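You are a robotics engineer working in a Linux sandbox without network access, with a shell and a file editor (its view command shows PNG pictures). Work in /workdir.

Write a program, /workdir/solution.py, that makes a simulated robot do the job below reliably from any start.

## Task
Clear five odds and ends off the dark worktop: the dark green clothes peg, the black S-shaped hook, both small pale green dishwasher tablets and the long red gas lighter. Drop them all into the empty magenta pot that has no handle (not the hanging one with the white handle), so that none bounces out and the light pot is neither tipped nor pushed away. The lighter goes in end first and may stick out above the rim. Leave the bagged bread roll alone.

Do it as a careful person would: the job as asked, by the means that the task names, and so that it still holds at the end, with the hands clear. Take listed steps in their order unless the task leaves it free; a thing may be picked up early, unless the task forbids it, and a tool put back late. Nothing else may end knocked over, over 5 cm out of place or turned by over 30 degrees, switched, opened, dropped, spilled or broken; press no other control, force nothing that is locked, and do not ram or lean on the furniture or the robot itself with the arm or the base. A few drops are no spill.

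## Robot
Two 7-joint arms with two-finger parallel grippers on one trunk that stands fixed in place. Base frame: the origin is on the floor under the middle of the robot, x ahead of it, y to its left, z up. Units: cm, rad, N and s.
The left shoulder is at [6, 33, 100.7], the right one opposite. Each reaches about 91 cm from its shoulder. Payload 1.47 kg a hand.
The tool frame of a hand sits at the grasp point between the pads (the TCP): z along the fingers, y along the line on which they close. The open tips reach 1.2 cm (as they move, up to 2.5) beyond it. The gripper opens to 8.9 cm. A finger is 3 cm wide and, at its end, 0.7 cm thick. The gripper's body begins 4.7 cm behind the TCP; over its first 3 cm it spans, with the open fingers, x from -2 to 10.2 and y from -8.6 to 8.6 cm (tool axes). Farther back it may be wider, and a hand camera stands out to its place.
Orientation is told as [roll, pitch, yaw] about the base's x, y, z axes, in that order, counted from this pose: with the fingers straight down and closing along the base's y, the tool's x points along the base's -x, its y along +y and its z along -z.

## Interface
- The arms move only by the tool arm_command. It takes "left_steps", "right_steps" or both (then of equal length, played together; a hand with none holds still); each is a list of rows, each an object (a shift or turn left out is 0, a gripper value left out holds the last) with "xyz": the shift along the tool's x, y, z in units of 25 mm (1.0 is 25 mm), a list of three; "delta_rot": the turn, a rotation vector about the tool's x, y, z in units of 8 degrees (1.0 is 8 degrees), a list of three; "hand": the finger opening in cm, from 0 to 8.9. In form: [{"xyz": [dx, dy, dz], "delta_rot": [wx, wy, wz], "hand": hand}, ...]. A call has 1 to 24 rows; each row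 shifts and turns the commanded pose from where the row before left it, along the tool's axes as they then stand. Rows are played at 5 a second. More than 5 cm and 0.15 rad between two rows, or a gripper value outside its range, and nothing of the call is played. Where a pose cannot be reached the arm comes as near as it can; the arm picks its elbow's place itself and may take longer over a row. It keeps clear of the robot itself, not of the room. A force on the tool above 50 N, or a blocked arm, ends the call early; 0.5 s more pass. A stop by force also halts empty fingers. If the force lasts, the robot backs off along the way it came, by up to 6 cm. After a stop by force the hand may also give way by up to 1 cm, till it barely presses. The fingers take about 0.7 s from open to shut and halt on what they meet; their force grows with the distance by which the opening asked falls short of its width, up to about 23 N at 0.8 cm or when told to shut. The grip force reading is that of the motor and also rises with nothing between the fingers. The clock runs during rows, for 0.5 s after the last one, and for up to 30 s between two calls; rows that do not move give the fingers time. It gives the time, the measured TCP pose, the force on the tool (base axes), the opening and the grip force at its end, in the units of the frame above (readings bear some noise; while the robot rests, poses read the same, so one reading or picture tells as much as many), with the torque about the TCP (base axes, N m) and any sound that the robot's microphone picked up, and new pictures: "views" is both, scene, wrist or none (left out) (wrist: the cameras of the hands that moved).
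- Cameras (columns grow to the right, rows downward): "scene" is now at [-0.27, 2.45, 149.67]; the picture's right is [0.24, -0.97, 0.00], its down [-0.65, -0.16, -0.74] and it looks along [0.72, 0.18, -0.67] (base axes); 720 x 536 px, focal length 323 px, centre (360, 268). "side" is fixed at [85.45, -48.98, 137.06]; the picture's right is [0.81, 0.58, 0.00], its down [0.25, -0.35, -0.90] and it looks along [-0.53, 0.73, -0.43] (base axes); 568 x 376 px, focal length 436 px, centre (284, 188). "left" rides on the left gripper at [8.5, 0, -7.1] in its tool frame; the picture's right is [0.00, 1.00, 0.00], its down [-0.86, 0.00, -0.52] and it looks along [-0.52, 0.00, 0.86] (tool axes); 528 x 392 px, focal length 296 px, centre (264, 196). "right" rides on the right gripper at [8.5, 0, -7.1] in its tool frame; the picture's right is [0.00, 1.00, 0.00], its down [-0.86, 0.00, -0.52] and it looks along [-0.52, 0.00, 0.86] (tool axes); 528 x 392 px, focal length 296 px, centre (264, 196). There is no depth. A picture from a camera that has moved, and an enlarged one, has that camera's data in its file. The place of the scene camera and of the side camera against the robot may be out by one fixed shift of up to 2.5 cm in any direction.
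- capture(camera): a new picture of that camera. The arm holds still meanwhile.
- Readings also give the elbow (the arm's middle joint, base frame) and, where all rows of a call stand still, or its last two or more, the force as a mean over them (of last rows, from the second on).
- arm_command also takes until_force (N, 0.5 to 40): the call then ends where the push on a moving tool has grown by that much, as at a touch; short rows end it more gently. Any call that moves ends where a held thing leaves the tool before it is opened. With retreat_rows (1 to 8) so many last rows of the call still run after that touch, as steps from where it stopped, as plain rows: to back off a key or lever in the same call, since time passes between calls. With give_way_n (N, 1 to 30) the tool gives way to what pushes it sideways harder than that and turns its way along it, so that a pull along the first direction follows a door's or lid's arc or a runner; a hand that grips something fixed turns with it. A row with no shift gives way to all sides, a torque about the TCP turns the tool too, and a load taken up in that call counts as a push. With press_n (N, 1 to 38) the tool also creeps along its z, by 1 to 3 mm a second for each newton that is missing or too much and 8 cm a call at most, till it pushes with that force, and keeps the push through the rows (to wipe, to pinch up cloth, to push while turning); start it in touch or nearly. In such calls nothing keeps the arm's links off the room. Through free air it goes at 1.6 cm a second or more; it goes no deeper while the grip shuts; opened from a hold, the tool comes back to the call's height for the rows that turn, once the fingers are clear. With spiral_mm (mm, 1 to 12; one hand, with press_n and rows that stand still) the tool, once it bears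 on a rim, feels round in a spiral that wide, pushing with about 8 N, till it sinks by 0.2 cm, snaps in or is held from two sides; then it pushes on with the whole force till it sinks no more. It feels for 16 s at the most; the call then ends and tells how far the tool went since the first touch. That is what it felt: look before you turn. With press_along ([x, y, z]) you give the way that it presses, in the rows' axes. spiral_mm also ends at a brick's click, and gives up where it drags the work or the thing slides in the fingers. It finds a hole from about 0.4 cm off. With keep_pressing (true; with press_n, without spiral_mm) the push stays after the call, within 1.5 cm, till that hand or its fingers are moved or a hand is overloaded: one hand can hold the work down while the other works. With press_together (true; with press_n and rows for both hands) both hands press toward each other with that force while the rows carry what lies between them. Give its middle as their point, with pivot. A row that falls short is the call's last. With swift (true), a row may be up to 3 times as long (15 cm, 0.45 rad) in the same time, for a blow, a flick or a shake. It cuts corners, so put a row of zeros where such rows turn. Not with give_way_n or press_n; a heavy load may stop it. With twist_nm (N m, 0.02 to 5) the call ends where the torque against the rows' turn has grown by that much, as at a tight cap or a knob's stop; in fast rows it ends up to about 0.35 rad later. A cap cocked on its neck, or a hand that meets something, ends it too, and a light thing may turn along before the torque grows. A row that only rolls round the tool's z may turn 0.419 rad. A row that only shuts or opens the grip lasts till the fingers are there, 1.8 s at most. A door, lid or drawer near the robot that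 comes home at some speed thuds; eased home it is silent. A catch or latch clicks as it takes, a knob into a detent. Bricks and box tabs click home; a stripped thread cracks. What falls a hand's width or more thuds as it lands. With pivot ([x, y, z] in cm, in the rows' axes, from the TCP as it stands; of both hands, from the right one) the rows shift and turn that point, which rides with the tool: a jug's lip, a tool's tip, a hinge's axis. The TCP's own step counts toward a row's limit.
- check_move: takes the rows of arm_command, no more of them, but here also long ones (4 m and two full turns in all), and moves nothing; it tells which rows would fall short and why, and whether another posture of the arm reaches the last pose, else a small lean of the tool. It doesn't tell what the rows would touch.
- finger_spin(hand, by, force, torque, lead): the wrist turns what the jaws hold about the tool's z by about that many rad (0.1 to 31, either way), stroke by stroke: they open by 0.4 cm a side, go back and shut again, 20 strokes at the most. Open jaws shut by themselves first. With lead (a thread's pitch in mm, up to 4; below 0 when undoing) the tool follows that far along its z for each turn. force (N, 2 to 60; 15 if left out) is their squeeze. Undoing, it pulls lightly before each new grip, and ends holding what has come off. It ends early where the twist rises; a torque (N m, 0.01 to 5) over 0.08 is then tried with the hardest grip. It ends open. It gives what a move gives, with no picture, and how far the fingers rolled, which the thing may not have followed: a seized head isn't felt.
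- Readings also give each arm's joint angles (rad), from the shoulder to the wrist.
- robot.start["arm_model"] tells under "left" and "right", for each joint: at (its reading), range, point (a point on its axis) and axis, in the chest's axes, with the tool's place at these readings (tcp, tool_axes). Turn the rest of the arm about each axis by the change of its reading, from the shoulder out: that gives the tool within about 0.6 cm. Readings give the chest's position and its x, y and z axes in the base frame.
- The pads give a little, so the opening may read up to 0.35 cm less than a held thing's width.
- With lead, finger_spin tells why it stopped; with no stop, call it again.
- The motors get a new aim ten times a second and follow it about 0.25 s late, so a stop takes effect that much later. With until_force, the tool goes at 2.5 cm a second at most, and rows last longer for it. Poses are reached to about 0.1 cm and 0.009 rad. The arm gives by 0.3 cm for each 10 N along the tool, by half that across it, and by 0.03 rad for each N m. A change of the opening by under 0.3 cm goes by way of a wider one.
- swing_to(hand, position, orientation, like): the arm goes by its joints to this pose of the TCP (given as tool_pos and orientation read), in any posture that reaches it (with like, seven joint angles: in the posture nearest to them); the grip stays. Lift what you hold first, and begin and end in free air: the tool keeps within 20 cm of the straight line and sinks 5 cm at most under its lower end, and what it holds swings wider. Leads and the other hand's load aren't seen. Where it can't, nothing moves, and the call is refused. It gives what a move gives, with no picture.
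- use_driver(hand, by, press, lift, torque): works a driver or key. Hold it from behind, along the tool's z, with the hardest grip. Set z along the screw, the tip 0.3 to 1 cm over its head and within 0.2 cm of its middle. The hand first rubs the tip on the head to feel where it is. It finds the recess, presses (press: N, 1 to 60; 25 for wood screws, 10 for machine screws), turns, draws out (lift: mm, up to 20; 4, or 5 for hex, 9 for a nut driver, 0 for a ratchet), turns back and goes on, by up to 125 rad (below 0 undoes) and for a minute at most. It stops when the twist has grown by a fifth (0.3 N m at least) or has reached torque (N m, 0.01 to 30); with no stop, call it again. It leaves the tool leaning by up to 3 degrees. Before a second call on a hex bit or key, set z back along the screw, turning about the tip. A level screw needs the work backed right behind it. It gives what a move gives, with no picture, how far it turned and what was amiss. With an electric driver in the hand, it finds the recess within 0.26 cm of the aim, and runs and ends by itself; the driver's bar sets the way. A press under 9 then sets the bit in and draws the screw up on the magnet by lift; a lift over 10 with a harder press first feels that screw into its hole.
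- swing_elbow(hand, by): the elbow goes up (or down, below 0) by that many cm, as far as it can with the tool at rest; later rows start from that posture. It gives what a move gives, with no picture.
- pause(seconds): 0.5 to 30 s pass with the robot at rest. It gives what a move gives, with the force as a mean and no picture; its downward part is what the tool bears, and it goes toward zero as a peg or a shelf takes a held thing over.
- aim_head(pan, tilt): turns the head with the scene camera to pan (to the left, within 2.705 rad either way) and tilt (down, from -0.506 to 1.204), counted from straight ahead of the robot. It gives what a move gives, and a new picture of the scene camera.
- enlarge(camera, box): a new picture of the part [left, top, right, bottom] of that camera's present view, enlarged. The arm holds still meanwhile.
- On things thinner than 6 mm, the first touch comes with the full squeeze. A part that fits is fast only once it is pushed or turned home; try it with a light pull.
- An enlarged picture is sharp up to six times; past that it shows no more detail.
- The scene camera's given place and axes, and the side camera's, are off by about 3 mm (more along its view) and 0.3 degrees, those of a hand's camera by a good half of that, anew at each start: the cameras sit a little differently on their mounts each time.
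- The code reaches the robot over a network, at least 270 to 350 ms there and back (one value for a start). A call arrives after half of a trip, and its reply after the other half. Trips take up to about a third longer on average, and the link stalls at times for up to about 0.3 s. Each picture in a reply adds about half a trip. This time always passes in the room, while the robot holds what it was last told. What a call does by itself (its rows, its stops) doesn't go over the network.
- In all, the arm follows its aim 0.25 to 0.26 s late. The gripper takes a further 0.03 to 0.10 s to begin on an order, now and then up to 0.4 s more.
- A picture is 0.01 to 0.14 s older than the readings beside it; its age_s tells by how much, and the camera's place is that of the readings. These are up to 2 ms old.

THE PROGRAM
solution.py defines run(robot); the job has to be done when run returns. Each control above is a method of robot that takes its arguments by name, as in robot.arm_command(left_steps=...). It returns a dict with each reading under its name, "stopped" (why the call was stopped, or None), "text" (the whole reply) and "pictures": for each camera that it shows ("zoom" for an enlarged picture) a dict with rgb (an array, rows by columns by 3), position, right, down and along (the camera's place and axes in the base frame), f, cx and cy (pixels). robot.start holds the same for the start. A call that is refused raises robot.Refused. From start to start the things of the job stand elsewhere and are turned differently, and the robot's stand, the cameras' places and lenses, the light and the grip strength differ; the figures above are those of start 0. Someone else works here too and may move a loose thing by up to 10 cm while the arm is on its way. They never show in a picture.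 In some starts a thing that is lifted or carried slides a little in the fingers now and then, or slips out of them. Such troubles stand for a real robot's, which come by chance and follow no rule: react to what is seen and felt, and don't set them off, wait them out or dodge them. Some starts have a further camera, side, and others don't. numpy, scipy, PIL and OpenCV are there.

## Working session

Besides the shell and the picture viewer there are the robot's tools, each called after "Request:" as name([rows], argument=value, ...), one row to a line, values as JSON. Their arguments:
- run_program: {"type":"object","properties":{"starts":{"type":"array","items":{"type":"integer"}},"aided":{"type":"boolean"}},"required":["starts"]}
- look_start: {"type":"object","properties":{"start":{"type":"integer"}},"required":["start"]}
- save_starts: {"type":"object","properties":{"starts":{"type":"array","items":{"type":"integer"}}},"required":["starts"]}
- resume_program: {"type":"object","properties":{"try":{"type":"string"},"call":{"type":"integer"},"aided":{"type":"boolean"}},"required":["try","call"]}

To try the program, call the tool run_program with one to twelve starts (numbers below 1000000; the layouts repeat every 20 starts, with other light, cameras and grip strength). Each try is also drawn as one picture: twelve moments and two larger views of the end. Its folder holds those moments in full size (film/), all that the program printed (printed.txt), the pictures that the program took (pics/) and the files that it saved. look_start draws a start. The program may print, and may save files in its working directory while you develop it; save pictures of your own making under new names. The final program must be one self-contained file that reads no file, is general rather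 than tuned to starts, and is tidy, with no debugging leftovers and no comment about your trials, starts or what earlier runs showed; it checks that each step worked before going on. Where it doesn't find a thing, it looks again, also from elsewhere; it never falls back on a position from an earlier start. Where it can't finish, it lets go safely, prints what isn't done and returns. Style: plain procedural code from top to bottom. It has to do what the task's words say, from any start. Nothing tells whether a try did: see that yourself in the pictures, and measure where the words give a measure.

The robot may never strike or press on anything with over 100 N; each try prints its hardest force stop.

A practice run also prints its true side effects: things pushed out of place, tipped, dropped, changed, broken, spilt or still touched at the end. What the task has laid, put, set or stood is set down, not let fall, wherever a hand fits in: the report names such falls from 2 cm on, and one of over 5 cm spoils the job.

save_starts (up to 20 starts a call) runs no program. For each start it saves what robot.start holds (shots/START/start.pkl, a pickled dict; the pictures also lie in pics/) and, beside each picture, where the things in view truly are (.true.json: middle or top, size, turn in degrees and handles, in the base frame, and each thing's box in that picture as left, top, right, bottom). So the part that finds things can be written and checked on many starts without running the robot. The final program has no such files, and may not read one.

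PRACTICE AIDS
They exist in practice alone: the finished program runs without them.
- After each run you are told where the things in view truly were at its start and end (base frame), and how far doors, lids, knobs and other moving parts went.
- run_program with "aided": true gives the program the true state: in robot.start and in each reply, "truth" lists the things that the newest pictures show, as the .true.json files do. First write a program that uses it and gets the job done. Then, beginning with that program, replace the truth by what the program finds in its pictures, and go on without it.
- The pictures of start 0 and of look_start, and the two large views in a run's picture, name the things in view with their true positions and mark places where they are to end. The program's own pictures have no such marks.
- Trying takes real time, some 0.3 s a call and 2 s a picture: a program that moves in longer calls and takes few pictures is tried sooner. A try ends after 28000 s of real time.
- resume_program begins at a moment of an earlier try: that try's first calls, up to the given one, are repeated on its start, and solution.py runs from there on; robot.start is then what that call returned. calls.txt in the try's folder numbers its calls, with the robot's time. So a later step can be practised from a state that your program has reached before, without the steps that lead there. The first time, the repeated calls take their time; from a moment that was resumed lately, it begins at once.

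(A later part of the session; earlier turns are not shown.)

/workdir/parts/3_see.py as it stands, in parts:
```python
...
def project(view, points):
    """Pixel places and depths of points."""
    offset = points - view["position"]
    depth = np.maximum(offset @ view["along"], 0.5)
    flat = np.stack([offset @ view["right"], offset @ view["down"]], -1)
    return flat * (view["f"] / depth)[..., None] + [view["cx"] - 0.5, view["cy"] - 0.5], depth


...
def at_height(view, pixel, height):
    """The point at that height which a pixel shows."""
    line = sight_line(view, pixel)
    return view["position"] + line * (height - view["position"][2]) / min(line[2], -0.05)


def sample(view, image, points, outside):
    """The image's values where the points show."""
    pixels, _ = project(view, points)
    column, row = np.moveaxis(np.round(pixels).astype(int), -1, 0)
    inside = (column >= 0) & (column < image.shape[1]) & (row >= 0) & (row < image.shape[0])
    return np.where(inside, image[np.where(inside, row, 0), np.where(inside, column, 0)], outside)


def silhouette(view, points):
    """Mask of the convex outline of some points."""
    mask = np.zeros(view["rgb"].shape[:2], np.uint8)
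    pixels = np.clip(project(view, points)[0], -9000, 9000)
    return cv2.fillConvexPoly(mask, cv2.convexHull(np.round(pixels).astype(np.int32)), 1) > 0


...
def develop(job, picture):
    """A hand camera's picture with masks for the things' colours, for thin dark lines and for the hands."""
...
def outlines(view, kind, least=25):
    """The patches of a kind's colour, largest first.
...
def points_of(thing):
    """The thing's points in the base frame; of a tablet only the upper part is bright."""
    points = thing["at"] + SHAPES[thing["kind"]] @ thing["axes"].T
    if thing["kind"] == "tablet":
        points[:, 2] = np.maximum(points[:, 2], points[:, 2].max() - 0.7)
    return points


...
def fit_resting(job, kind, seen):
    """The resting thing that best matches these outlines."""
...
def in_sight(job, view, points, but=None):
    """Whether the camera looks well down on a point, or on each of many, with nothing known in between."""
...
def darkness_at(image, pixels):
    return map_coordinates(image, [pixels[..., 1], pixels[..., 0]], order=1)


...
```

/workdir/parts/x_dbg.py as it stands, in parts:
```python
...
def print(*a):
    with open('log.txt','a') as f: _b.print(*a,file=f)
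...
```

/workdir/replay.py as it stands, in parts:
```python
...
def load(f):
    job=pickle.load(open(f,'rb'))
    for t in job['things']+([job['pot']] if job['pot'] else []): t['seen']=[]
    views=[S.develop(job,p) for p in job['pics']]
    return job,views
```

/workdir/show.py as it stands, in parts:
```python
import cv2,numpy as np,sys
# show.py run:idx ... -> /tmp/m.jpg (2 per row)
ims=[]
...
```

```bash
cd /workdir && cat parts/6_job.py parts/x_dbg.py build.sh replay.py lg.sh
```

```text
# ---------------------------------------------------------------- keeping track

def photograph(job):
    """New views from the right and the left hand camera."""
    views = [develop(job, job["robot"].capture(camera=hand)["pictures"][hand]) for hand in ("right", "left")]
    dump(job, views)  # DEBUG
    return views


def pooled(job, old, seen):
    """A thing fitted to new outlines together with its earlier ones, or None if it hasn't stayed where it was."""
    if old is None or "rest" not in old or "seen" not in old or error_of(old, seen) > 6:
        return None
    thing = fit_resting(job, old["kind"], seen + old["seen"][:4])
    return thing if max(thing["error"], error_of(thing, seen)) < 1.4 else None


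def relocate(job, kind, old, seen):
    """The pot or the lighter where these outlines show it, or None."""
    stayed = pooled(job, old, seen)
    if stayed is not None:
        return stayed
    fresh = fit_resting(job, kind, seen)
    clear = sum((~outline["cut"]).sum() for outline in seen)
    return fresh if fresh["error"] < 1.3 and clear > 14 else None


def track_pot(job, views):
    seen = main_outlines(views, "pot")
    pot = relocate(job, "pot", job["pot"], seen) if seen else None
    for outline in seen if pot is None else []:
        pot = pot or relocate(job, "pot", job["pot"], [outline])
    job["pot"], job["pot_seen"] = pot or job["pot"], pot is not None


def lighter_in_pot(job, seen):
    """The lighter leaning in the pot, either end down, if that matches the outlines."""
    guesses = []
    for flip, toward, yaw in itertools.product((0, np.pi), np.arange(0, 6.2, 0.52), (0, 0.8, 1.6, 2.4)):
        axes = turn(toward * UP) @ turn([0, 0.3, 0]) @ turn(yaw * UP) @ turn([flip, 0, 0])
        end = job["pot"]["at"] + 0.6 * UP
        guesses.append({"kind": "lighter", "at": end - (flip > 0) * LIGHTER_LENGTH * axes[:, 2], "axes": axes})
    guesses.sort(key=lambda guess: error_of(guess, seen))
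    lighter = min((fit_leaning(guess, seen) for guess in guesses[:6]), key=lambda thing: thing["error"])
    ends = lighter["at"] + np.array([[0], [LIGHTER_LENGTH]]) * lighter["axes"][:, 2] - job["pot"]["at"]
    low = ends[ends[:, 2].argmin()]
    print("   in pot?", round(lighter["error"], 2), ends.tolist())  # DEBUG
    return lighter if lighter["error"] < 1.6 and np.hypot(*low[:2]) < POT_RIM and low[2] < 6 else None


def track_lighter(job, views):
    """Follow the lighter, which may stand or lie on the worktop or lean in the pot; there it has no "rest"."""
    old = next((thing for thing in job["things"] if thing["kind"] == "lighter"), None)
    seen = main_outlines(views, "lighter")
    new = relocate(job, "lighter", old, seen) if seen else None
    if new is not None and distance(obstacles({**job, "things": []}), balls_of(new)[:, :3]).min() <= 0:
        new = None
    if new is None and seen and "lighter" in job["lifted"]:
        new = lighter_in_pot(job, seen)
    if new is not None or old is not None and in_sight(job, views[0], points_of(old).mean(0), old) and not seen:
        job["things"] = [thing for thing in job["things"] if thing is not old] + ([{**new, "fresh": True}] if new else [])


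def track_small(job, view, kind):
    """Take in the sightings of a kind; earlier ones stand unless the view shows that the thing has gone."""
    found = find_hook(job, view) if kind == "hook" else find_solids(job, view, kind)
    found = [pooled(job, same_thing(job, new), new.get("seen")) or new for new in found]
    kept = [old for old in job["things"] if old["kind"] != kind
            or all(apart(new, old) > 2.8 for new in found) and not has_gone(job, view, old)]
    job["things"] = kept + [{**new, "fresh": True} for new in found]


def has_gone(job, view, thing):
    """Whether a thing's place is in clear view and doesn't show its colour."""
    points, colour = points_of(thing), view["masks"].get(thing["kind"])
    if colour is not None and sample(view, colour, points.mean(0), False):
        return False
    return in_sight(job, view, points + 0.3 * UP).all()


def apart(a, b):
    """How far a thing has moved over the worktop between two sightings."""
    return np.linalg.norm((points_of(a).mean(0) - points_of(b).mean(0))[:2])


def forget(job, thing):
    job["things"] = [other for other in job["things"] if other["kind"] != thing["kind"] or apart(other, thing) > 1]


def look(job, views=None):
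    """Bring the map of the worktop up to date. What these views show is marked fresh."""
    views = views or photograph(job)
    for thing in job["things"]:
        thing["fresh"] = False
    track_pot(job, views)
    track_lighter(job, views)
    for kind in ("peg", "hook", "tablet"):
        track_small(job, views[0], kind)
    show(job, views)  # DEBUG
    return views


def go_over(job, spot):
    """Bring the right camera over a spot of the worktop."""
    option = reachable(job, view_options(job, spot))
    if option is None or not move(job, option["way"]):
        return False
    if job["reply"]["right_finger_gap"] < OPEN - 0.3:
        set_gap(job, OPEN)
    return True


def loose_things(job):
    """The things that are still on the worktop, in the order of the task."""
    return sorted((thing for thing in job["things"] if "rest" in thing), key=lambda thing: WANTED.index(thing["kind"]))


def unaccounted(job):
    """The kinds that are neither known to be on the worktop nor in the pot."""
    known = [thing["kind"] for thing in job["things"]] + job["dropped"]
    return [kind for i, kind in enumerate(WANTED) if WANTED[:i + 1].count(kind) > known.count(kind)]


def search(job):
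    """Look from more and more places till everything is accounted for, unless that was just done in vain."""
    if job["searched"] == (unaccounted(job), len(loose_things(job))):
        return
    spots = [job["pot"]["at"] + [x, y, 0] for x, y in ((-8, 8), (6, -9), (-8, -12), (7, 6))]
    spots += [job["corner"] + [x, y, 0] for x, y in ((10, 0), (8, 20), (8, 36), (30, 4), (6, -18))]
    for spot in spots:
        if unaccounted(job) and go_over(job, spot):
            look(job)
    job["searched"] = (unaccounted(job), len(loose_things(job)))


def look_into_pot(job):
    """Look from straight above the pot. True if something has come into it since last time."""
    for _ in range(3):
        spot = job["pot"]["at"]
        go_over(job, spot)
        view = look(job)[0]
        if job["pot_seen"] and view["masks"]["pot"].any() and np.linalg.norm(job["pot"]["at"] - spot) < 3:
            before, job["inside"], job["floor"] = job["inside"], inside_of_pot(job, view), bare_floor(job, view)
            print("  change", before is not None and changed_area(before, job["inside"]))  # DEBUG
            return before is not None and changed_area(before, job["inside"]) > 1
    return False


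def sight_pot(job):
    """Place the pot by the two hand cameras alone, tilting the right hand till it shows. Gives the views, or None."""
    def place(numbers):
        return {"kind": "pot", "rest": 0, "at": numbers, "axes": np.eye(3)}

    here = job["aim"]
    for tilt in ((0, 0), (0.3, 0), (-0.3, 0), (0, -0.3)):
        if any(tilt):
            move(job, [here + [0, 0, 0, 0, *tilt]])
        views = photograph(job)
        seen = main_outlines(views, "pot")
        if seen:
            guess = seen[-1]["view"]["position"] + 45 * sight_line(seen[-1]["view"], seen[-1]["middle"])
            job["pot"] = fit(place, guess, 100, seen)
            return views
    return None


def find_workplace(job):
    """Find the pot, the height of the worktop and its edges. True if they were found."""
    views, job["corner"] = [], job["shoulder"] - 15 * UP
    for shift in (None, (-8, -12), (-14, -16), (-14, -4)):
        if shift:
            go_over(job, job["pot"]["at"] + [*shift, 0])
        new = sight_pot(job)
        if new is None:
            return False
        views += new[:1] if shift else []
        # Till the edges are seen, the kitchen is taken to be as near to the pot as it can be.
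        job["corner"] = job["pot"]["at"] - [19, 19, 0]
        corner = find_corner(job, views) if views else None
        print("pot", job["pot"]["at"], job["pot"]["error"], "corner", corner)  # DEBUG
        if corner is not None and job["pot"]["error"] < 1.3:
            job["corner"] = corner
            look(job)
            return True
    return False


# ---------------------------------------------------------------- the job

def same_thing(job, thing):
    """The thing as the map has it now, or None."""
    alike = [other for other in loose_things(job) if other["kind"] == thing["kind"]]
    return min(alike, key=lambda other: np.linalg.norm(other["at"] - thing["at"]), default=None)


def approach(job, thing, grasp):
    """Bring the open fingers in line with a thing, and follow it if it has been moved.

    Gives the thing and its grasp as last seen, or None.
    """
    for _ in range(5):
        set_gap(job, grasp["gap"])
        if not move(job, grasp["way"]):
            return None
        look(job)
        planned, thing = thing, same_thing(job, thing)
        grasp = thing and reachable(job, grasp_options(job, thing))
        print("  at hover", thing and (thing["fresh"], round(apart(thing, planned), 2)), grasp and (grasp["pose"], grasp["gap"], round(grasp["clear"], 2)))  # DEBUG
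        if not grasp:
            return None
        if strides(job["aim"], grasp["hover"]) < 2 and apart(thing, planned) < 1.5:
            set_gap(job, grasp["gap"])
            return (thing, grasp) if move(job, grasp["way"], pace=2) else None
    return None


def lower_to_worktop(job, grasp):
    """Feel for the worktop with the finger tips, correct its height and stop just above it. True if it was there."""
    if not move(job, [backed(grasp["pose"], 1.2)], pace=0.5, until_force=4):
        return False
    if move(job, [grasp["pose"], shifted(grasp["pose"], -1.6 * UP)], pace=0.2, until_force=3):
        return False
    higher = job["pose"][2] + lowest_tip(axes_of(job["pose"]), grasp["gap"]) - job["corner"][2]
    print("  higher", round(higher, 2), round(job["corner"][2] + higher, 2))  # DEBUG
    if higher > 0.7:
        return False
    job["corner"] = job["corner"] + np.clip(higher, -0.4, 0.3) * UP
    return move(job, [shifted(grasp["pose"], higher * UP)])


def pick_up(job, thing, grasp):
    """Take a thing off the worktop. Gives it in the tool's frame, or None with the hand open and drawn back."""
    found = approach(job, thing, grasp)
    if found is None:
        return None
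    thing, grasp = found
    standing = thing["kind"] == "lighter" and thing["rest"] == 0
    there = move(job, [backed(grasp["pose"], 4.5)], pace=2)
    if there and standing:
        look(job)
        now = same_thing(job, thing)
        there = now is not None and apart(now, thing) < 0.7 and move(job, [grasp["pose"]], pace=1.5)
    elif there:
        there = lower_to_worktop(job, grasp)
    forget(job, thing)
    if there and 0.15 < set_gap(job, 0) < grasp["gap"] - 0.2:
        held = {**in_hand(job, thing), "grasp": {**grasp, "pose": job["aim"]}}
        job["lifted"].append(held["kind"])
        move(job, [backed(job["aim"], 2.5)], pace=1.5)
        if holding(job):
            return seated(held, job["reply"]["right_finger_gap"]) if held["kind"] == "lighter" else held
    job["misses"].append(grasp["pose"])
    set_gap(job, grasp["gap"])
    move(job, [backed(job["aim"], 1), grasp["hover"]], pace=2)
    return None


def holding(job):
    """Whether the fingers still have something between them; after a stop they get time to close."""
    return (set_gap(job, 0) if job["reply"]["stopped"] else job["reply"]["right_finger_gap"]) > 0.15


def carry_to_pot(job, held, options):
    """Carry a thing over the pot, and follow the pot if it has been moved. `options` plans for a held thing.

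    Gives the thing as it is then held and the option whose hover is reached, or None.
    """
    option = reachable(job, options(held), balls_of(held))
    if option is None:
        move(job, [held["grasp"]["hover"]], pace=2)
        option = reachable(job, options(held), balls_of(held))
    for _ in range(5):
        if option is None:
            return None
        move(job, option["way"], pace=2.5)
        if not holding(job):
            return None
        views, planned = photograph(job), job["pot"]["at"]
        track_pot(job, views)
        if held["kind"] == "lighter":
            held = fit_held(job, held, views)
        show(job, views, in_room(job, held))  # DEBUG
        option = reachable(job, options(held), balls_of(held))
        print("  over pot", job["pot_seen"], option and (option["pose"], round(option["clear"], 2)))  # DEBUG
        if option and strides(job["aim"], option["hover"]) < 2 and np.linalg.norm(job["pot"]["at"] - planned) < 1.5:
            move(job, option["way"], pace=2)
            return (held, option) if holding(job) else None
    return None


def drop_in_pot(job, held):
    """Let a small thing go inside the mouth of the pot."""
    gap = job["reply"]["right_finger_gap"] + 1.2
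    found = carry_to_pot(job, held, lambda held: drop_options(job, held, gap))
    if found is None:
        return False
    move(job, [found[1]["pose"]], pace=1.5)
    set_gap(job, gap)
    move(job, [found[1]["hover"]], pace=2)
    return True


def stand_in_pot(job, held):
    """Stand the lighter on the floor of the pot, between the other things, and let it lean on the wall."""
    gap = job["reply"]["right_finger_gap"] + 2.0
    for number, spot in enumerate(standing_spots(job)):
        found = carry_to_pot(job, held, lambda held: stand_options(job, held, gap, spot))
        if not holding(job):
            return False
        if found is None:
            continue
        held, option = found
        move(job, [shifted(option["pose"], 5.5 * UP)], pace=1.5)
        move(job, [shifted(option["pose"], -0.5 * UP)], pace=0.3, until_force=2)
        height = job["pose"][2] - option["pose"][2]
        print("  spot", spot, "height", height)  # DEBUG
        body_first = -held["at"] @ held["axes"][:, 2] < LIGHTER_LENGTH / 2
        if height < (4 if body_first else 0.9 + 0.5 * number):
            set_gap(job, gap)
            job["robot"].pause(seconds=0.7)
            move(job, [backed(job["aim"], 3), shifted(backed(job["aim"], 7), 3 * UP)], pace=1.5)
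            return True
        move(job, [option["hover"]], pace=2)
    return False


def let_go_safely(job, held):
    """Set what the hand may still hold down on the worktop."""
    print("LET GO")  # DEBUG
    grasp = held["grasp"]
    if holding(job):
        option = reachable(job, [grasp], balls_of(held))
        move(job, option["way"] if option else [shifted(job["aim"], 3 * UP), grasp["hover"]], pace=2)
        move(job, [grasp["pose"]], pace=0.4, until_force=3)
    set_gap(job, grasp["gap"])
    move(job, [backed(job["aim"], 4)], pace=1.5)


def next_grasp(job):
    """The next thing that can be taken and its grasp, or None. The lighter and what was often missed come late."""
    def lateness(thing):
        misses = sum(np.linalg.norm((miss[:3] - thing["at"])[:2]) < 6 for miss in job["misses"])
        return misses // 3 + 1.5 * (thing["kind"] == "lighter")

    for thing in sorted(loose_things(job), key=lateness):
        grasp = reachable(job, grasp_options(job, thing))
        if grasp:
            print("==", thing["kind"], thing["at"], grasp["pose"], grasp["gap"], round(grasp["clear"], 2))  # DEBUG
            return thing, grasp
    return None


def clear_worktop(job):
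    """Bring the things into the pot one by one, looking anew after each try."""
    search(job)
    look_into_pot(job)
    for _ in range(18):
        if all(thing["kind"] == "lighter" for thing in loose_things(job)):
            search(job)
        plan = next_grasp(job)
        if plan is None:
            return
        held = pick_up(job, *plan)
        if held is None:
            go_over(job, plan[0]["at"] * [1, 1, 0] + job["corner"] * UP)
            look(job)
            continue
        deliver = stand_in_pot if held["kind"] == "lighter" else drop_in_pot
        if not deliver(job, held):
            let_go_safely(job, held)
        if look_into_pot(job) and held["kind"] != "lighter":
            job["dropped"].append(held["kind"])


def run(robot):
    start = robot.start
    job = {"robot": robot, "model": start["arm_model"], "chest": np.array(start["chest position"]),
           "things": [], "lifted": [], "dropped": [], "misses": [], "left_arm": [], "searched": None,
           "inside": None, "floor": np.zeros(POT_FLOOR.shape[:2])}
    job["shoulder"] = job["chest"] + job["model"]["right"]["point"][0]
    note(job, start)
    park_left_arm(job)
    if not find_workplace(job):
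        print("Not done: the pot and the edges of the worktop were not found.")
        return
    clear_worktop(job)
    go_over(job, job["corner"] + [4, 0, 0])
    left = [thing["kind"] for thing in loose_things(job)]
    if left or unaccounted(job):
        say("Not done: still on the worktop:", left, "not found:", unaccounted(job))
    else:
        say("Done: all five things are in the pot.")


import builtins as _b, pickle as _p
np.set_printoptions(precision=2,suppress=True,linewidth=200)
say=_b.print
_n=[0]
def print(*a):
    with open('log.txt','a') as f: _b.print(*a,file=f)
def dump(job,views):
    _n[0]+=1
    keep={k:job[k] for k in ('corner','dropped','lifted','aim','pose','joints','model','chest','shoulder','left_arm') if k in job}
    keep['reply']={k:v for k,v in job['reply'].items() if k not in('pictures','text')}
    slim=lambda t:{k:v for k,v in t.items() if k!='seen'}
    keep['things']=[slim(t) for t in job['things']];keep['pot']=slim(job['pot']) if 'pot' in job else None
    keep['pics']=[{k:v[k] for k in ('rgb','position','right','down','along','f','cx','cy')} for v in views]
    _p.dump(keep,open('look%03d.pkl'%_n[0],'wb'))
def show(job,views,held=None):
    print(' look%d'%_n[0],'pot',job['pot']['at'],job['pot_seen'],round(job['pot']['error'],2),' | '.join('%s%s r%s %s y%d e%.2f'%(t['kind'][:3],'*' if t.get('fresh') else '',t.get('rest'),t['at'][:2].round(1),np.degrees(np.arctan2(t['axes'][1,0],t['axes'][0,0])),t.get('error',0)) for t in job['things']))
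    ims=[]
    for v in views:
        im=(255*(v['rgb'][:,:,::-1]/255)**.7).astype('u1').copy()
        for t in job['things']+[job['pot']]+([held] if held else []):
            px=np.clip(project(v,points_of(t))[0],-5000,5000)
            cv2.polylines(im,[np.round(px[:17]).astype('i4') if t['kind']=='hook' else cv2.convexHull(np.round(px).astype('i4'))],t['kind']!='hook',(255,255,255) if t.get('fresh',True) else (0,200,255),1)
        ims.append(im)
    cv2.putText(ims[0],str(_n[0]),(5,25),0,.8,(0,255,255),2)
    cv2.imwrite('look%03d.jpg'%_n[0],np.hstack(ims))
#!/bin/bash
cd /workdir && cat parts/[1-6]_*.py parts/x_dbg.py $@ > solution.py && python3 -m py_compile solution.py && wc -l solution.py
import pickle,glob,sys,numpy as np,cv2,importlib.util,os
os.makedirs('/tmp/rp',exist_ok=True)
spec=importlib.util.spec_from_file_location('S','/workdir/solution.py');S=importlib.util.module_from_spec(spec);spec.loader.exec_module(S)
S.print=print
def load(f):
    job=pickle.load(open(f,'rb'))
    for t in job['things']+([job['pot']] if job['pot'] else []): t['seen']=[]
    views=[S.develop(job,p) for p in job['pics']]
    return job,views
#!/bin/bash
# lg.sh folder : condensed log
sed -e 's/ q \[[^]]*\]//' -e 's/np.float64//g' -e 's/array//g' -e 's/stopped in row \([0-9]*\) (right hand): the force on the tool changed by as much as was asked.*/TOUCH r\1/' -e 's/ None$//' -e 's/ err \[[^]]*\]//' -e 's/  */ /g' runs/$1/log.txt | cut -c1-${2:-250}
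```

```bash
cd /workdir && cat > /tmp/a16.py <<'E'
import pickle,numpy as np,sys
sys.path.insert(0,'/workdir')
from replay import S
R=pickle.load(open('/tmp/hooks3.pkl','rb'))
print(len(R),'time mean/max',np.mean([r['t'] for r in R]),max(r['t'] for r in R))
mid=lambda t:S.points_of(t).mean(0)
tp=[];
for r in R:
    h=r['h'];old=r['old']
    d=lambda x:np.round(np.array([x['dbg'][0],x['dbg'][1],x['dbg'][2],x['dbg'][3],*x['dbg'][4]]),2)
    if h and old:
        e=np.linalg.norm(mid(h[0])-mid(old[0][0]))
        if e<1.5: tp.append([*d(h[0]),e])
        else: print('FAR',r['run'],r['i'],mid(h[0]).round(1),mid(old[0][0]).round(1),old[0][1],h[0]['rest'],d(h[0]))
    elif h: print('NEW',r['run'],r['i'],mid(h[0]).round(1),'hook' in r['dropped'],h[0]['rest'],d(h[0]))
    elif old and old[0][1]: print('MISS',r['run'],r['i'],mid(old[0][0]).round(1))
tp=np.array(tp);print(len(tp));print(np.percentile(tp,[0,2,10,50,90,100],axis=0).round(2))
for r in R:
    p=r['pegs'];n=r['newpegs']
    if len(n)>1: print('2PEG',r['run'],r['i'],[(a.round(1),round(e,2)) for a,e,_ in n])
    elif n and p and np.linalg.norm(n[0][0]-p[0][0])>1.5: print('PFAR',r['run'],r['i'],n[0][0].round(1),p[0][0].round(1),round(n[0][1],2))
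    elif n and not p: print('PNEW',r['run'],r['i'],n[0][0].round(1),round(n[0][1],2),'peg' in r['dropped'])
    elif p and p[0][1] and not n: print('PMISS',r['run'],r['i'],p[0][0].round(1))
E
python3 /tmp/a16.py
```

```text
520 time mean/max 0.877843929712589 2.112590789794922
NEW 011_start42 3 [54.3  5.2 87.4] False 0 [0.99 0.91 0.33 1.   0.   0.04]
NEW 011_start42 11 [53.1 -5.5 88.2] True 0 [ 0.76  0.93  0.34  0.85  0.49 -0.19]
NEW 011_start43 3 [49.2  0.3 87.5] False 0 [1.   1.   0.35 1.   0.04 0.02]
NEW 011_start44 3 [49.4  0.3 87.6] False 0 [1.   1.   0.34 1.   0.04 0.02]
NEW 011_start44 15 [53.8 15.2 88.6] True 0 [0.78 0.94 0.28 0.97 0.07 0.58]
NEW 011_start45 3 [54.4  5.2 87.7] False 0 [1.   1.   0.36 1.   0.04 0.03]
NEW 011_start46 3 [59.4  0.5 87.8] False 0 [0.99 1.   0.35 1.   0.07 0.03]
NEW 011_start46 11 [59.4  0.6 87.7] False 0 [0.99 1.   0.34 1.   0.03 0.07]
NEW 011_start46 13 [59.4  0.6 87.8] False 0 [0.99 1.   0.36 1.   0.09 0.05]
NEW 011_start46 15 [59.3  0.6 87.7] False 0 [0.99 0.97 0.34 1.   0.01 0.09]
NEW 011_start46 17 [59.4  0.6 87.7] False 0 [0.99 1.   0.35 1.   0.03 0.07]
NEW 011_start46 19 [59.3  0.5 87.8] False 0 [0.99 0.97 0.35 1.   0.05 0.06]
NEW 011_start46 21 [59.3  0.6 87.8] False 0 [0.99 1.   0.34 1.   0.06 0.06]
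NEW 011_start46 23 [59.3  0.6 87.8] False 0 [0.99 1.   0.35 1.   0.06 0.07]
NEW 011_start46 25 [59.3  0.6 87.8] False 0 [0.99 1.   0.33 1.   0.05 0.06]
NEW 011_start46 27 [59.4  0.6 87.8] False 0 [0.99 1.   0.36 1.   0.06 0.05]
NEW 011_start46 29 [59.3  0.6 87.8] False 0 [0.99 1.   0.34 1.   0.07 0.06]
NEW 011_start46 31 [59.3  0.6 87.8] False 0 [0.99 1.   0.35 1.   0.07 0.07]
NEW 011_start46 33 [59.3  0.6 87.7] False 0 [0.99 1.   0.35 1.   0.04 0.08]
NEW 011_start46 35 [59.3  0.6 87.8] False 0 [0.99 1.   0.33 1.   0.07 0.04]
NEW 011_start46 37 [59.3  0.6 87.7] False 0 [0.99 0.97 0.33 1.   0.02 0.07]
NEW 011_start46 39 [59.3  0.6 87.7] False 0 [0.99 0.97 0.34 1.   0.01 0.05]
NEW 011_start47 3 [54.4  0.2 87.7] False 0 [1.   0.97 0.31 1.   0.03 0.01]
NEW 012_start48 3 [59.2  0.4 87.4] False 0 [1.   1.   0.35 1.   0.04 0.01]
NEW 012_start49 3 [54.2  5.1 87.2] False 0 [0.99 1.   0.34 1.   0.04 0.02]
NEW 012_start50 3 [54.3  0.4 87.3] False 0 [1.   1.   0.35 1.   0.01 0.02]
NEW 012_start51 3 [59.1 -0.1 87.1] False 0 [1.   1.   0.33 1.   0.03 0.01]
NEW 012_start52 3 [49.2  0.4 87.4] False 0 [1.   1.   0.37 1.   0.04 0.02]
NEW 012_start53 3 [54.2  0.2 87.1] False 0 [0.98 0.94 0.32 1.   0.02 0.2 ]
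NEW 012_start53 10 [58.  -3.3 87.4] False 0 [ 0.99  0.91  0.28  1.   -0.01 -0.03]
NEW 013_start54 3 [49.4  0.3 87.3] False 0 [0.99 1.   0.36 1.   0.07 0.09]
FAR 013_start54 5 [73.9  0.6 87.9] [49.2  0.3 87.2] False 1 [0.62 0.9  0.29 0.91 0.19 0.31]
FAR 013_start54 11 [51.7 -4.1 87.8] [49.4  0.3 87.4] True 0 [ 1.    1.    0.34  1.    0.07 -0.22]
NEW 013_start55 3 [54.3  0.3 87.7] False 0 [0.99 1.   0.35 1.   0.05 0.02]
FAR 013_start55 5 [ 69.2 -11.2  88.5] [54.3  0.3 87.6] False 3 [ 0.91  0.9   0.26  0.88 -0.15  0.39]
NEW 013_start56 3 [49.2  0.1 87.6] False 0 [1.   1.   0.35 1.   0.03 0.03]
NEW 013_start57 3 [54.3  0.1 87.5] False 0 [1.   1.   0.34 1.   0.04 0.04]
NEW 013_start57 10 [54.3  0.3 87.4] False 0 [0.99 1.   0.35 1.   0.01 0.08]
NEW 013_start58 3 [54.4  0.4 87.5] False 0 [1.   1.   0.36 1.   0.04 0.02]
NEW 013_start59 3 [59.2  0.3 87.8] False 0 [0.99 1.   0.35 1.   0.05 0.03]
NEW 013_start66 3 [59.2  0.3 87.6] False 0 [0.99 1.   0.35 1.   0.04 0.02]
NEW 013_start73 3 [54.1  0.3 87.2] False 0 [0.99 1.   0.36 1.   0.05 0.03]
NEW 014_start41 3 [59.2  0.1 87.5] False 0 [1.   1.   0.35 1.   0.07 0.03]
NEW 014_start44 3 [49.4  0.3 87.6] False 0 [1.   1.   0.33 1.   0.03 0.01]
NEW 014_start47 3 [54.4  0.3 87.7] False 0 [1.   0.97 0.32 1.   0.02 0.01]
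NEW 014_start50 3 [54.3  0.3 87.4] False 0 [1.   1.   0.35 1.   0.04 0.02]
NEW 014_start50 11 [70.9 -6.7 87.7] False 0 [ 1.05  1.    0.34  0.91 -0.12  0.23]
NEW 014_start50 13 [70.9 -6.6 87.9] False 0 [ 1.05  1.    0.34  0.91 -0.05  0.34]
NEW 014_start50 14 [70.8 -6.9 87.4] False 0 [ 1.02  1.    0.37  1.   -0.16  0.1 ]
NEW 014_start50 19 [82.9 -0.8 88. ] True 2 [0.6  0.97 0.3  0.88 0.23 0.03]
NEW 014_start54 3 [49.3  0.3 87.3] False 0 [0.99 1.   0.37 1.   0.06 0.09]
NEW 014_start54 12 [49.3 -4.  87.5] False 0 [1.01 1.   0.36 1.   0.1  0.17]
NEW 014_start54 14 [49.2 -4.  87.4] False 0 [1.01 1.   0.33 1.   0.07 0.18]
NEW 014_start54 16 [49.2 -4.1 87.4] False 0 [1.01 1.   0.36 1.   0.07 0.2 ]
NEW 014_start54 17 [49.2 -4.6 87.5] False 0 [0.92 1.   0.35 0.88 0.11 0.17]
NEW 014_start58 3 [54.4  0.4 87.5] False 0 [1.   1.   0.36 1.   0.05 0.01]
MISS 014_start58 7 [54.5  0.  87.4]
NEW 014_start58 9 [54.2  0.1 87.4] False 0 [1.08 0.93 0.33 0.82 0.02 0.24]
NEW 014_start58 10 [53.6  0.4 88. ] False 1 [0.65 0.94 0.3  1.   0.02 0.24]
NEW 014_start58 12 [54.3  0.  87.8] False 0 [ 1.06  1.    0.35  0.94 -0.02  0.19]
NEW 014_start58 13 [53.5  0.3 87.7] False 0 [ 1.08  0.91  0.32  1.    0.01 -0.03]
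NEW 014_start58 15 [53.5  0.3 87.8] False 0 [1.02 1.   0.37 1.   0.02 0.2 ]
NEW 014_start58 16 [53.6  0.4 88. ] False 0 [ 1.07  1.    0.37  1.   -0.12 -0.04]
NEW 014_start58 19 [54.2  0.1 87.5] False 0 [ 1.07  1.    0.35  0.88 -0.01  0.23]
NEW 014_start58 20 [53.6  0.2 87.6] False 0 [1.01 1.   0.36 1.   0.07 0.2 ]
NEW 014_start58 22 [54.2  0.1 87.4] False 0 [1.07 1.   0.35 0.97 0.02 0.21]
NEW 014_start58 25 [54.2  0.1 87.5] False 0 [ 1.07  1.    0.36  0.88 -0.01  0.21]
NEW 014_start58 26 [54.3  0.2 87.5] False 0 [1.01 1.   0.37 1.   0.02 0.28]
NEW 014_start58 28 [54.2  0.2 87.5] False 0 [1.   1.   0.36 1.   0.02 0.23]
NEW 014_start58 29 [54.3  0.1 87.6] False 0 [1.13 1.   0.37 1.   0.08 0.19]
NEW 014_start58 30 [54.2  0.2 87.5] False 0 [0.99 1.   0.36 1.   0.04 0.2 ]
NEW 014_start58 31 [54.3  0.2 87.6] False 0 [1.   1.   0.36 1.   0.08 0.18]
NEW 014_start58 32 [54.3  0.2 87.5] False 0 [ 1.    1.    0.35  1.   -0.03  0.16]
NEW 014_start58 37 [54.2  0.1 87.5] False 0 [1.07 1.   0.35 0.88 0.   0.22]
NEW 014_start58 38 [54.1  0.2 87.5] False 0 [0.95 1.   0.37 1.   0.03 0.2 ]
109
[[ 0.94  0.91  0.28  0.79 -0.15 -0.03  0.03]
 [ 0.98  0.94  0.29  0.85 -0.12 -0.03  0.05]
 [ 0.99  0.97  0.33  0.98 -0.03 -0.01  0.1 ]
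 [ 1.01  1.    0.35  1.    0.04  0.02  0.2 ]
 [ 1.03  1.    0.37  1.    0.08  0.12  0.46]
 [ 1.07  1.    0.38  1.    0.12  0.26  1.08]]
PNEW 011_start42 3 [60.7 10.7 86.5] 0.17 False
PNEW 011_start43 3 [55.5 11.2 86.5] 0.21 False
PNEW 011_start44 3 [50.4 16.4 86.7] 0.22 False
PNEW 011_start45 3 [59.7 15.5 86.8] 0.19 False
PNEW 011_start46 4 [71.  15.1 86.8] 0.23 False
PNEW 011_start47 3 [64.7 -6.7 86.8] 0.2 False
PNEW 012_start48 3 [60.4  9.9 86.4] 0.18 False
PNEW 012_start49 3 [59.5 15.4 86.2] 0.26 False
PNEW 012_start50 3 [54.4 10.9 86.5] 0.31 False
PNEW 012_start51 3 [69.5 13.2 86.1] 0.25 False
PNEW 012_start52 3 [47.2 11.5 86.5] 0.23 False
PNEW 012_start53 3 [ 62.4 -11.5  86.2] 0.24 False
PNEW 013_start54 3 [67.8 -4.5 86.4] 0.3 False
PNEW 013_start55 3 [ 58.8 -11.4  86.7] 0.22 False
PNEW 013_start56 3 [51.9  9.5 86.7] 0.25 False
PNEW 013_start57 4 [69.  13.3 86.5] 0.2 False
PNEW 013_start58 3 [52.6  6.2 86.5] 0.19 False
PNEW 013_start59 3 [70.2 -6.3 86.8] 0.21 False
PNEW 013_start66 4 [70.9 14.8 86.7] 0.31 False
PNEW 013_start73 3 [ 62.4 -11.4  86.2] 0.22 False
PNEW 014_start41 3 [ 59.1 -10.   86.5] 0.33 False
PMISS 014_start41 5 [59.1 -9.9 86.5]
PNEW 014_start41 6 [ 59.2 -10.   86.5] 0.15 False
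PMISS 014_start41 7 [ 59.2 -10.   86.4]
PNEW 014_start41 19 [ 58.9 -10.   86.5] 0.38 False
PNEW 014_start41 28 [62.6 -6.8 87.1] 0.41 False
PNEW 014_start44 3 [50.3 16.5 86.7] 0.17 False
PNEW 014_start44 6 [52.9 15.8 87.1] 0.43 False
PFAR 014_start44 8 [50.9 15.8 87.2] [52.8 15.8 87. ] 0.88
PNEW 014_start47 3 [64.7 -6.7 86.8] 0.18 False
PNEW 014_start47 6 [65.7 -0.7 87. ] 0.74 False
PNEW 014_start47 7 [65.5 -0.4 87.2] 0.49 False
PNEW 014_start50 3 [54.4 10.9 86.4] 0.29 False
PNEW 014_start50 6 [51.6  8.2 86.5] 0.28 False
PNEW 014_start54 3 [67.7 -4.5 86.4] 0.36 False
PNEW 014_start54 6 [50.6 -6.7 86.5] 0.23 False
PNEW 014_start58 3 [52.7  6.2 86.5] 0.17 False
PNEW 014_start58 8 [54.9  1.7 87.3] 0.42 False
```

```bash
cd /workdir && cat > /tmp/b16.py <<'E'
import pickle,numpy as np,sys,cv2
sys.path.insert(0,'/workdir')
from replay import *
R=pickle.load(open('/tmp/hooks3.pkl','rb'))
ims=[]
for run,i in [('011_start42',11),('011_start44',15),('013_start54',5),('013_start55',5),('014_start50',19),('012_start53',10),('014_start58',10),('014_start58',7)]:
    r=[r for r in R if r['run']==run and r['i']==i][0]
    job,views=load(f'runs/{run}/look{i:03d}.pkl');v=views[0]
    h=r['h'][0] if r['h'] else r['old'][0][0]
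    px=S.project(v,S.points_of(h))[0][:17]
    c=px.mean(0);im=(255*(v['rgb'][:,:,::-1]/255)**.6).astype('u1')
    s=S.project(v,h['at'])[1];w=7*v['f']/s
    k=160/w
    M=np.array([[k,0,160-k*c[0]],[0,k,160-k*c[1]]])
    a=cv2.warpAffine(im,M,(320,320),flags=cv2.INTER_CUBIC)
    for p in px: cv2.circle(a,tuple(np.round(k*(p-c)+160).astype(int)),2,(0,255,255),-1)
    cv2.putText(a,f'{run} {i}',(3,15),0,.5,(0,255,0),1);ims.append(a)
cv2.imwrite('/tmp/m.jpg',np.vstack([np.hstack(ims[:4]),np.hstack(ims[4:])]))
E
python3 /tmp/b16.py
```

```text
(no output)
```

View /tmp/m.jpg

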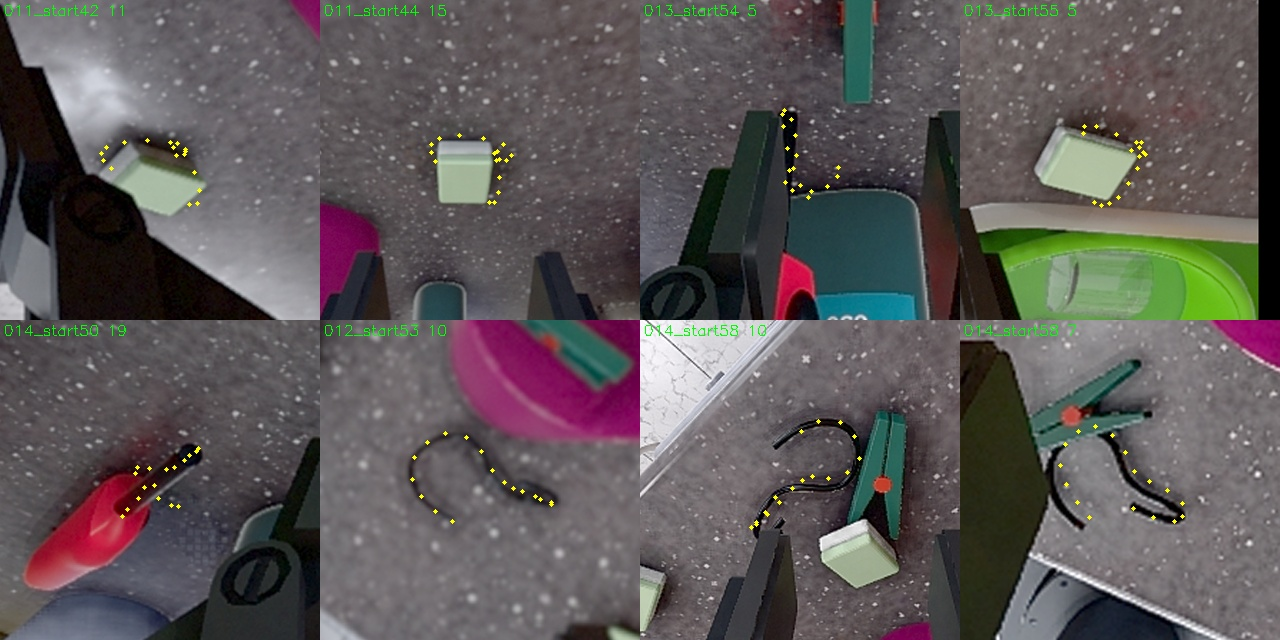

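```bash
cd /workdir && cat > /tmp/c16.py <<'E'
import pickle,numpy as np,sys,cv2
sys.path.insert(0,'/workdir')
from replay import *
R=pickle.load(open('/tmp/hooks3.pkl','rb'))
bad=[('011_start42',11),('011_start44',15),('013_start54',5),('013_start55',5),('014_start50',19)]
G=[]
for r in R:
    if not r['h']: continue
    job=pickle.load(open(f"runs/{r['run']}/look{r['i']:03d}.pkl",'rb'));v=S.develop(job,job['pics'][0])
    h=r['h'][0];P=S.points_of(h);px,dep=S.project(v,P);dark=S.darkness_at(v['darkness'],px)
    clear=S.in_sight(job,v,P)&~S.sample(v,v['coloured'],P,True)
    row=[np.percentile(dark[clear],12),np.percentile(dark[clear],25),v['coloured'][S.silhouette(v,P)].mean(),h['rest']]
    if (r['run'],r['i']) in bad: print('BAD',r['run'],r['i'],np.round(row,2))
    else:
        G.append(row)
        if row[2]>0.1 or row[0]<0.2: print(r['run'],r['i'],np.round(row,2))
print(np.percentile(G,[0,2,10,50,90,100],axis=0).round(2))
job,views=load('runs/014_start41/look005.pkl');v=views[0]
for o in S.outlines(v,'peg'):
    spot=S.at_height(v,o['middle'],job['corner'][2]+1);area=o['area']*(S.project(v,spot)[1]/v['f'])**2
    print(spot,area,o['cut'].mean(),S.in_sight(job,v,spot),S.fit_resting(job,'peg',[o])['error'])
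im=(255*(v['rgb'][:,:,::-1]/255)**.6).astype('u1');b=im.copy();b[v['masks']['peg']]=(0,255,255)
cv2.imwrite('/tmp/m.jpg',np.hstack([im,b]))
E
python3 /tmp/c16.py
```

```text
BAD 011_start42 11 [0.29 0.33 0.51 0.  ]
BAD 011_start44 15 [0.18 0.23 0.73 0.  ]
011_start47 7 [0.19 0.24 0.   0.  ]
012_start53 10 [0.19 0.23 0.   0.  ]
BAD 013_start54 5 [0.17 0.24 0.   1.  ]
BAD 013_start55 5 [0.17 0.21 0.72 3.  ]
014_start47 4 [0.2  0.26 0.   0.  ]
014_start47 6 [0.19 0.24 0.   0.  ]
BAD 014_start50 19 [0.19 0.22 0.15 2.  ]
[[0.19 0.23 0.   0.  ]
 [0.2  0.25 0.   0.  ]
 [0.26 0.3  0.   0.  ]
 [0.31 0.34 0.   0.  ]
 [0.35 0.36 0.   0.  ]
 [0.37 0.37 0.03 1.  ]]
[58.83 -8.35 87.47] 3.9152877790160234 0.0 True 4.1529384725522105
```

View /tmp/m.jpg

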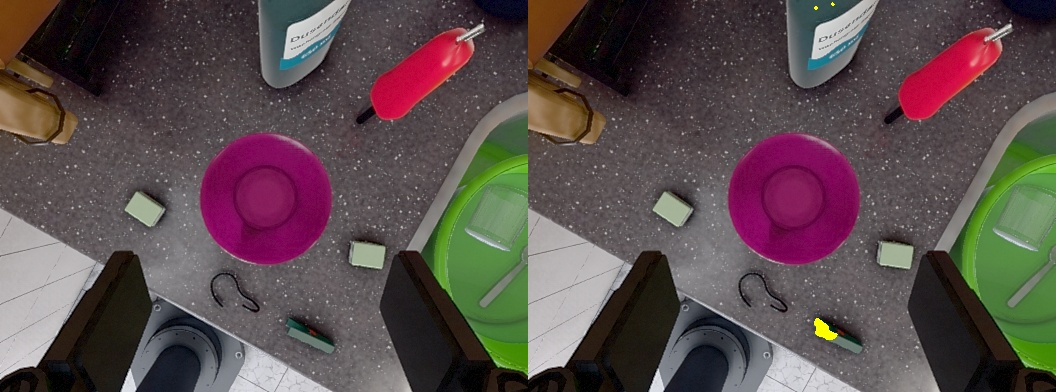

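```bash
cd /workdir && cat > /tmp/d16.py <<'E'
import sys;sys.path.insert(0,'/workdir')
from replay import *
for i in (5,7):
  job,views=load(f'runs/014_start41/look00{i}.pkl');v=views[0]
  peg=[t for t in job['things'] if t['kind']=='peg'][0]
  sm=cv2.GaussianBlur(v['rgb'].astype('f4')/255,(0,0),.7);hsv=cv2.cvtColor(sm,cv2.COLOR_RGB2HSV)
  for x in np.linspace(-2.6,2.6,9):
    p=peg['at']+peg['axes']@[x,0,2.65-(x+2.8)/5.75*1.35];px=S.project(v,p)[0].round().astype(int)
    print(i,round(x,1),hsv[px[1],px[0]].round(2),v['masks']['peg'][px[1],px[0]])
  print(v['scale'])
E
python3 /tmp/d16.py
```

```text
5 -2.6 [158.73   0.25   0.29] True
5 -2.0 [152.97   0.23   0.29] True
5 -1.3 [151.5    0.21   0.29] True
5 -0.6 [152.03   0.2    0.29] True
5 0.0 [152.55   0.2    0.3 ] False
5 0.6 [148.73   0.2    0.3 ] False
5 1.3 [151.31   0.21   0.29] False
5 1.9 [150.3   0.2   0.3] False
5 2.6 [150.32   0.21   0.3 ] False
8.320827414162101
7 -2.6 [155.91   0.26   0.29] True
7 -2.0 [154.82   0.23   0.28] True
7 -1.3 [151.32   0.21   0.3 ] True
7 -0.6 [149.24   0.2    0.3 ] True
7 0.0 [154.17   0.19   0.3 ] False
7 0.6 [148.76   0.2    0.3 ] False
7 1.3 [152.55   0.2    0.31] False
7 1.9 [151.87   0.2    0.3 ] False
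7 2.6 [152.82   0.2    0.3 ] False
8.372971210205158
```

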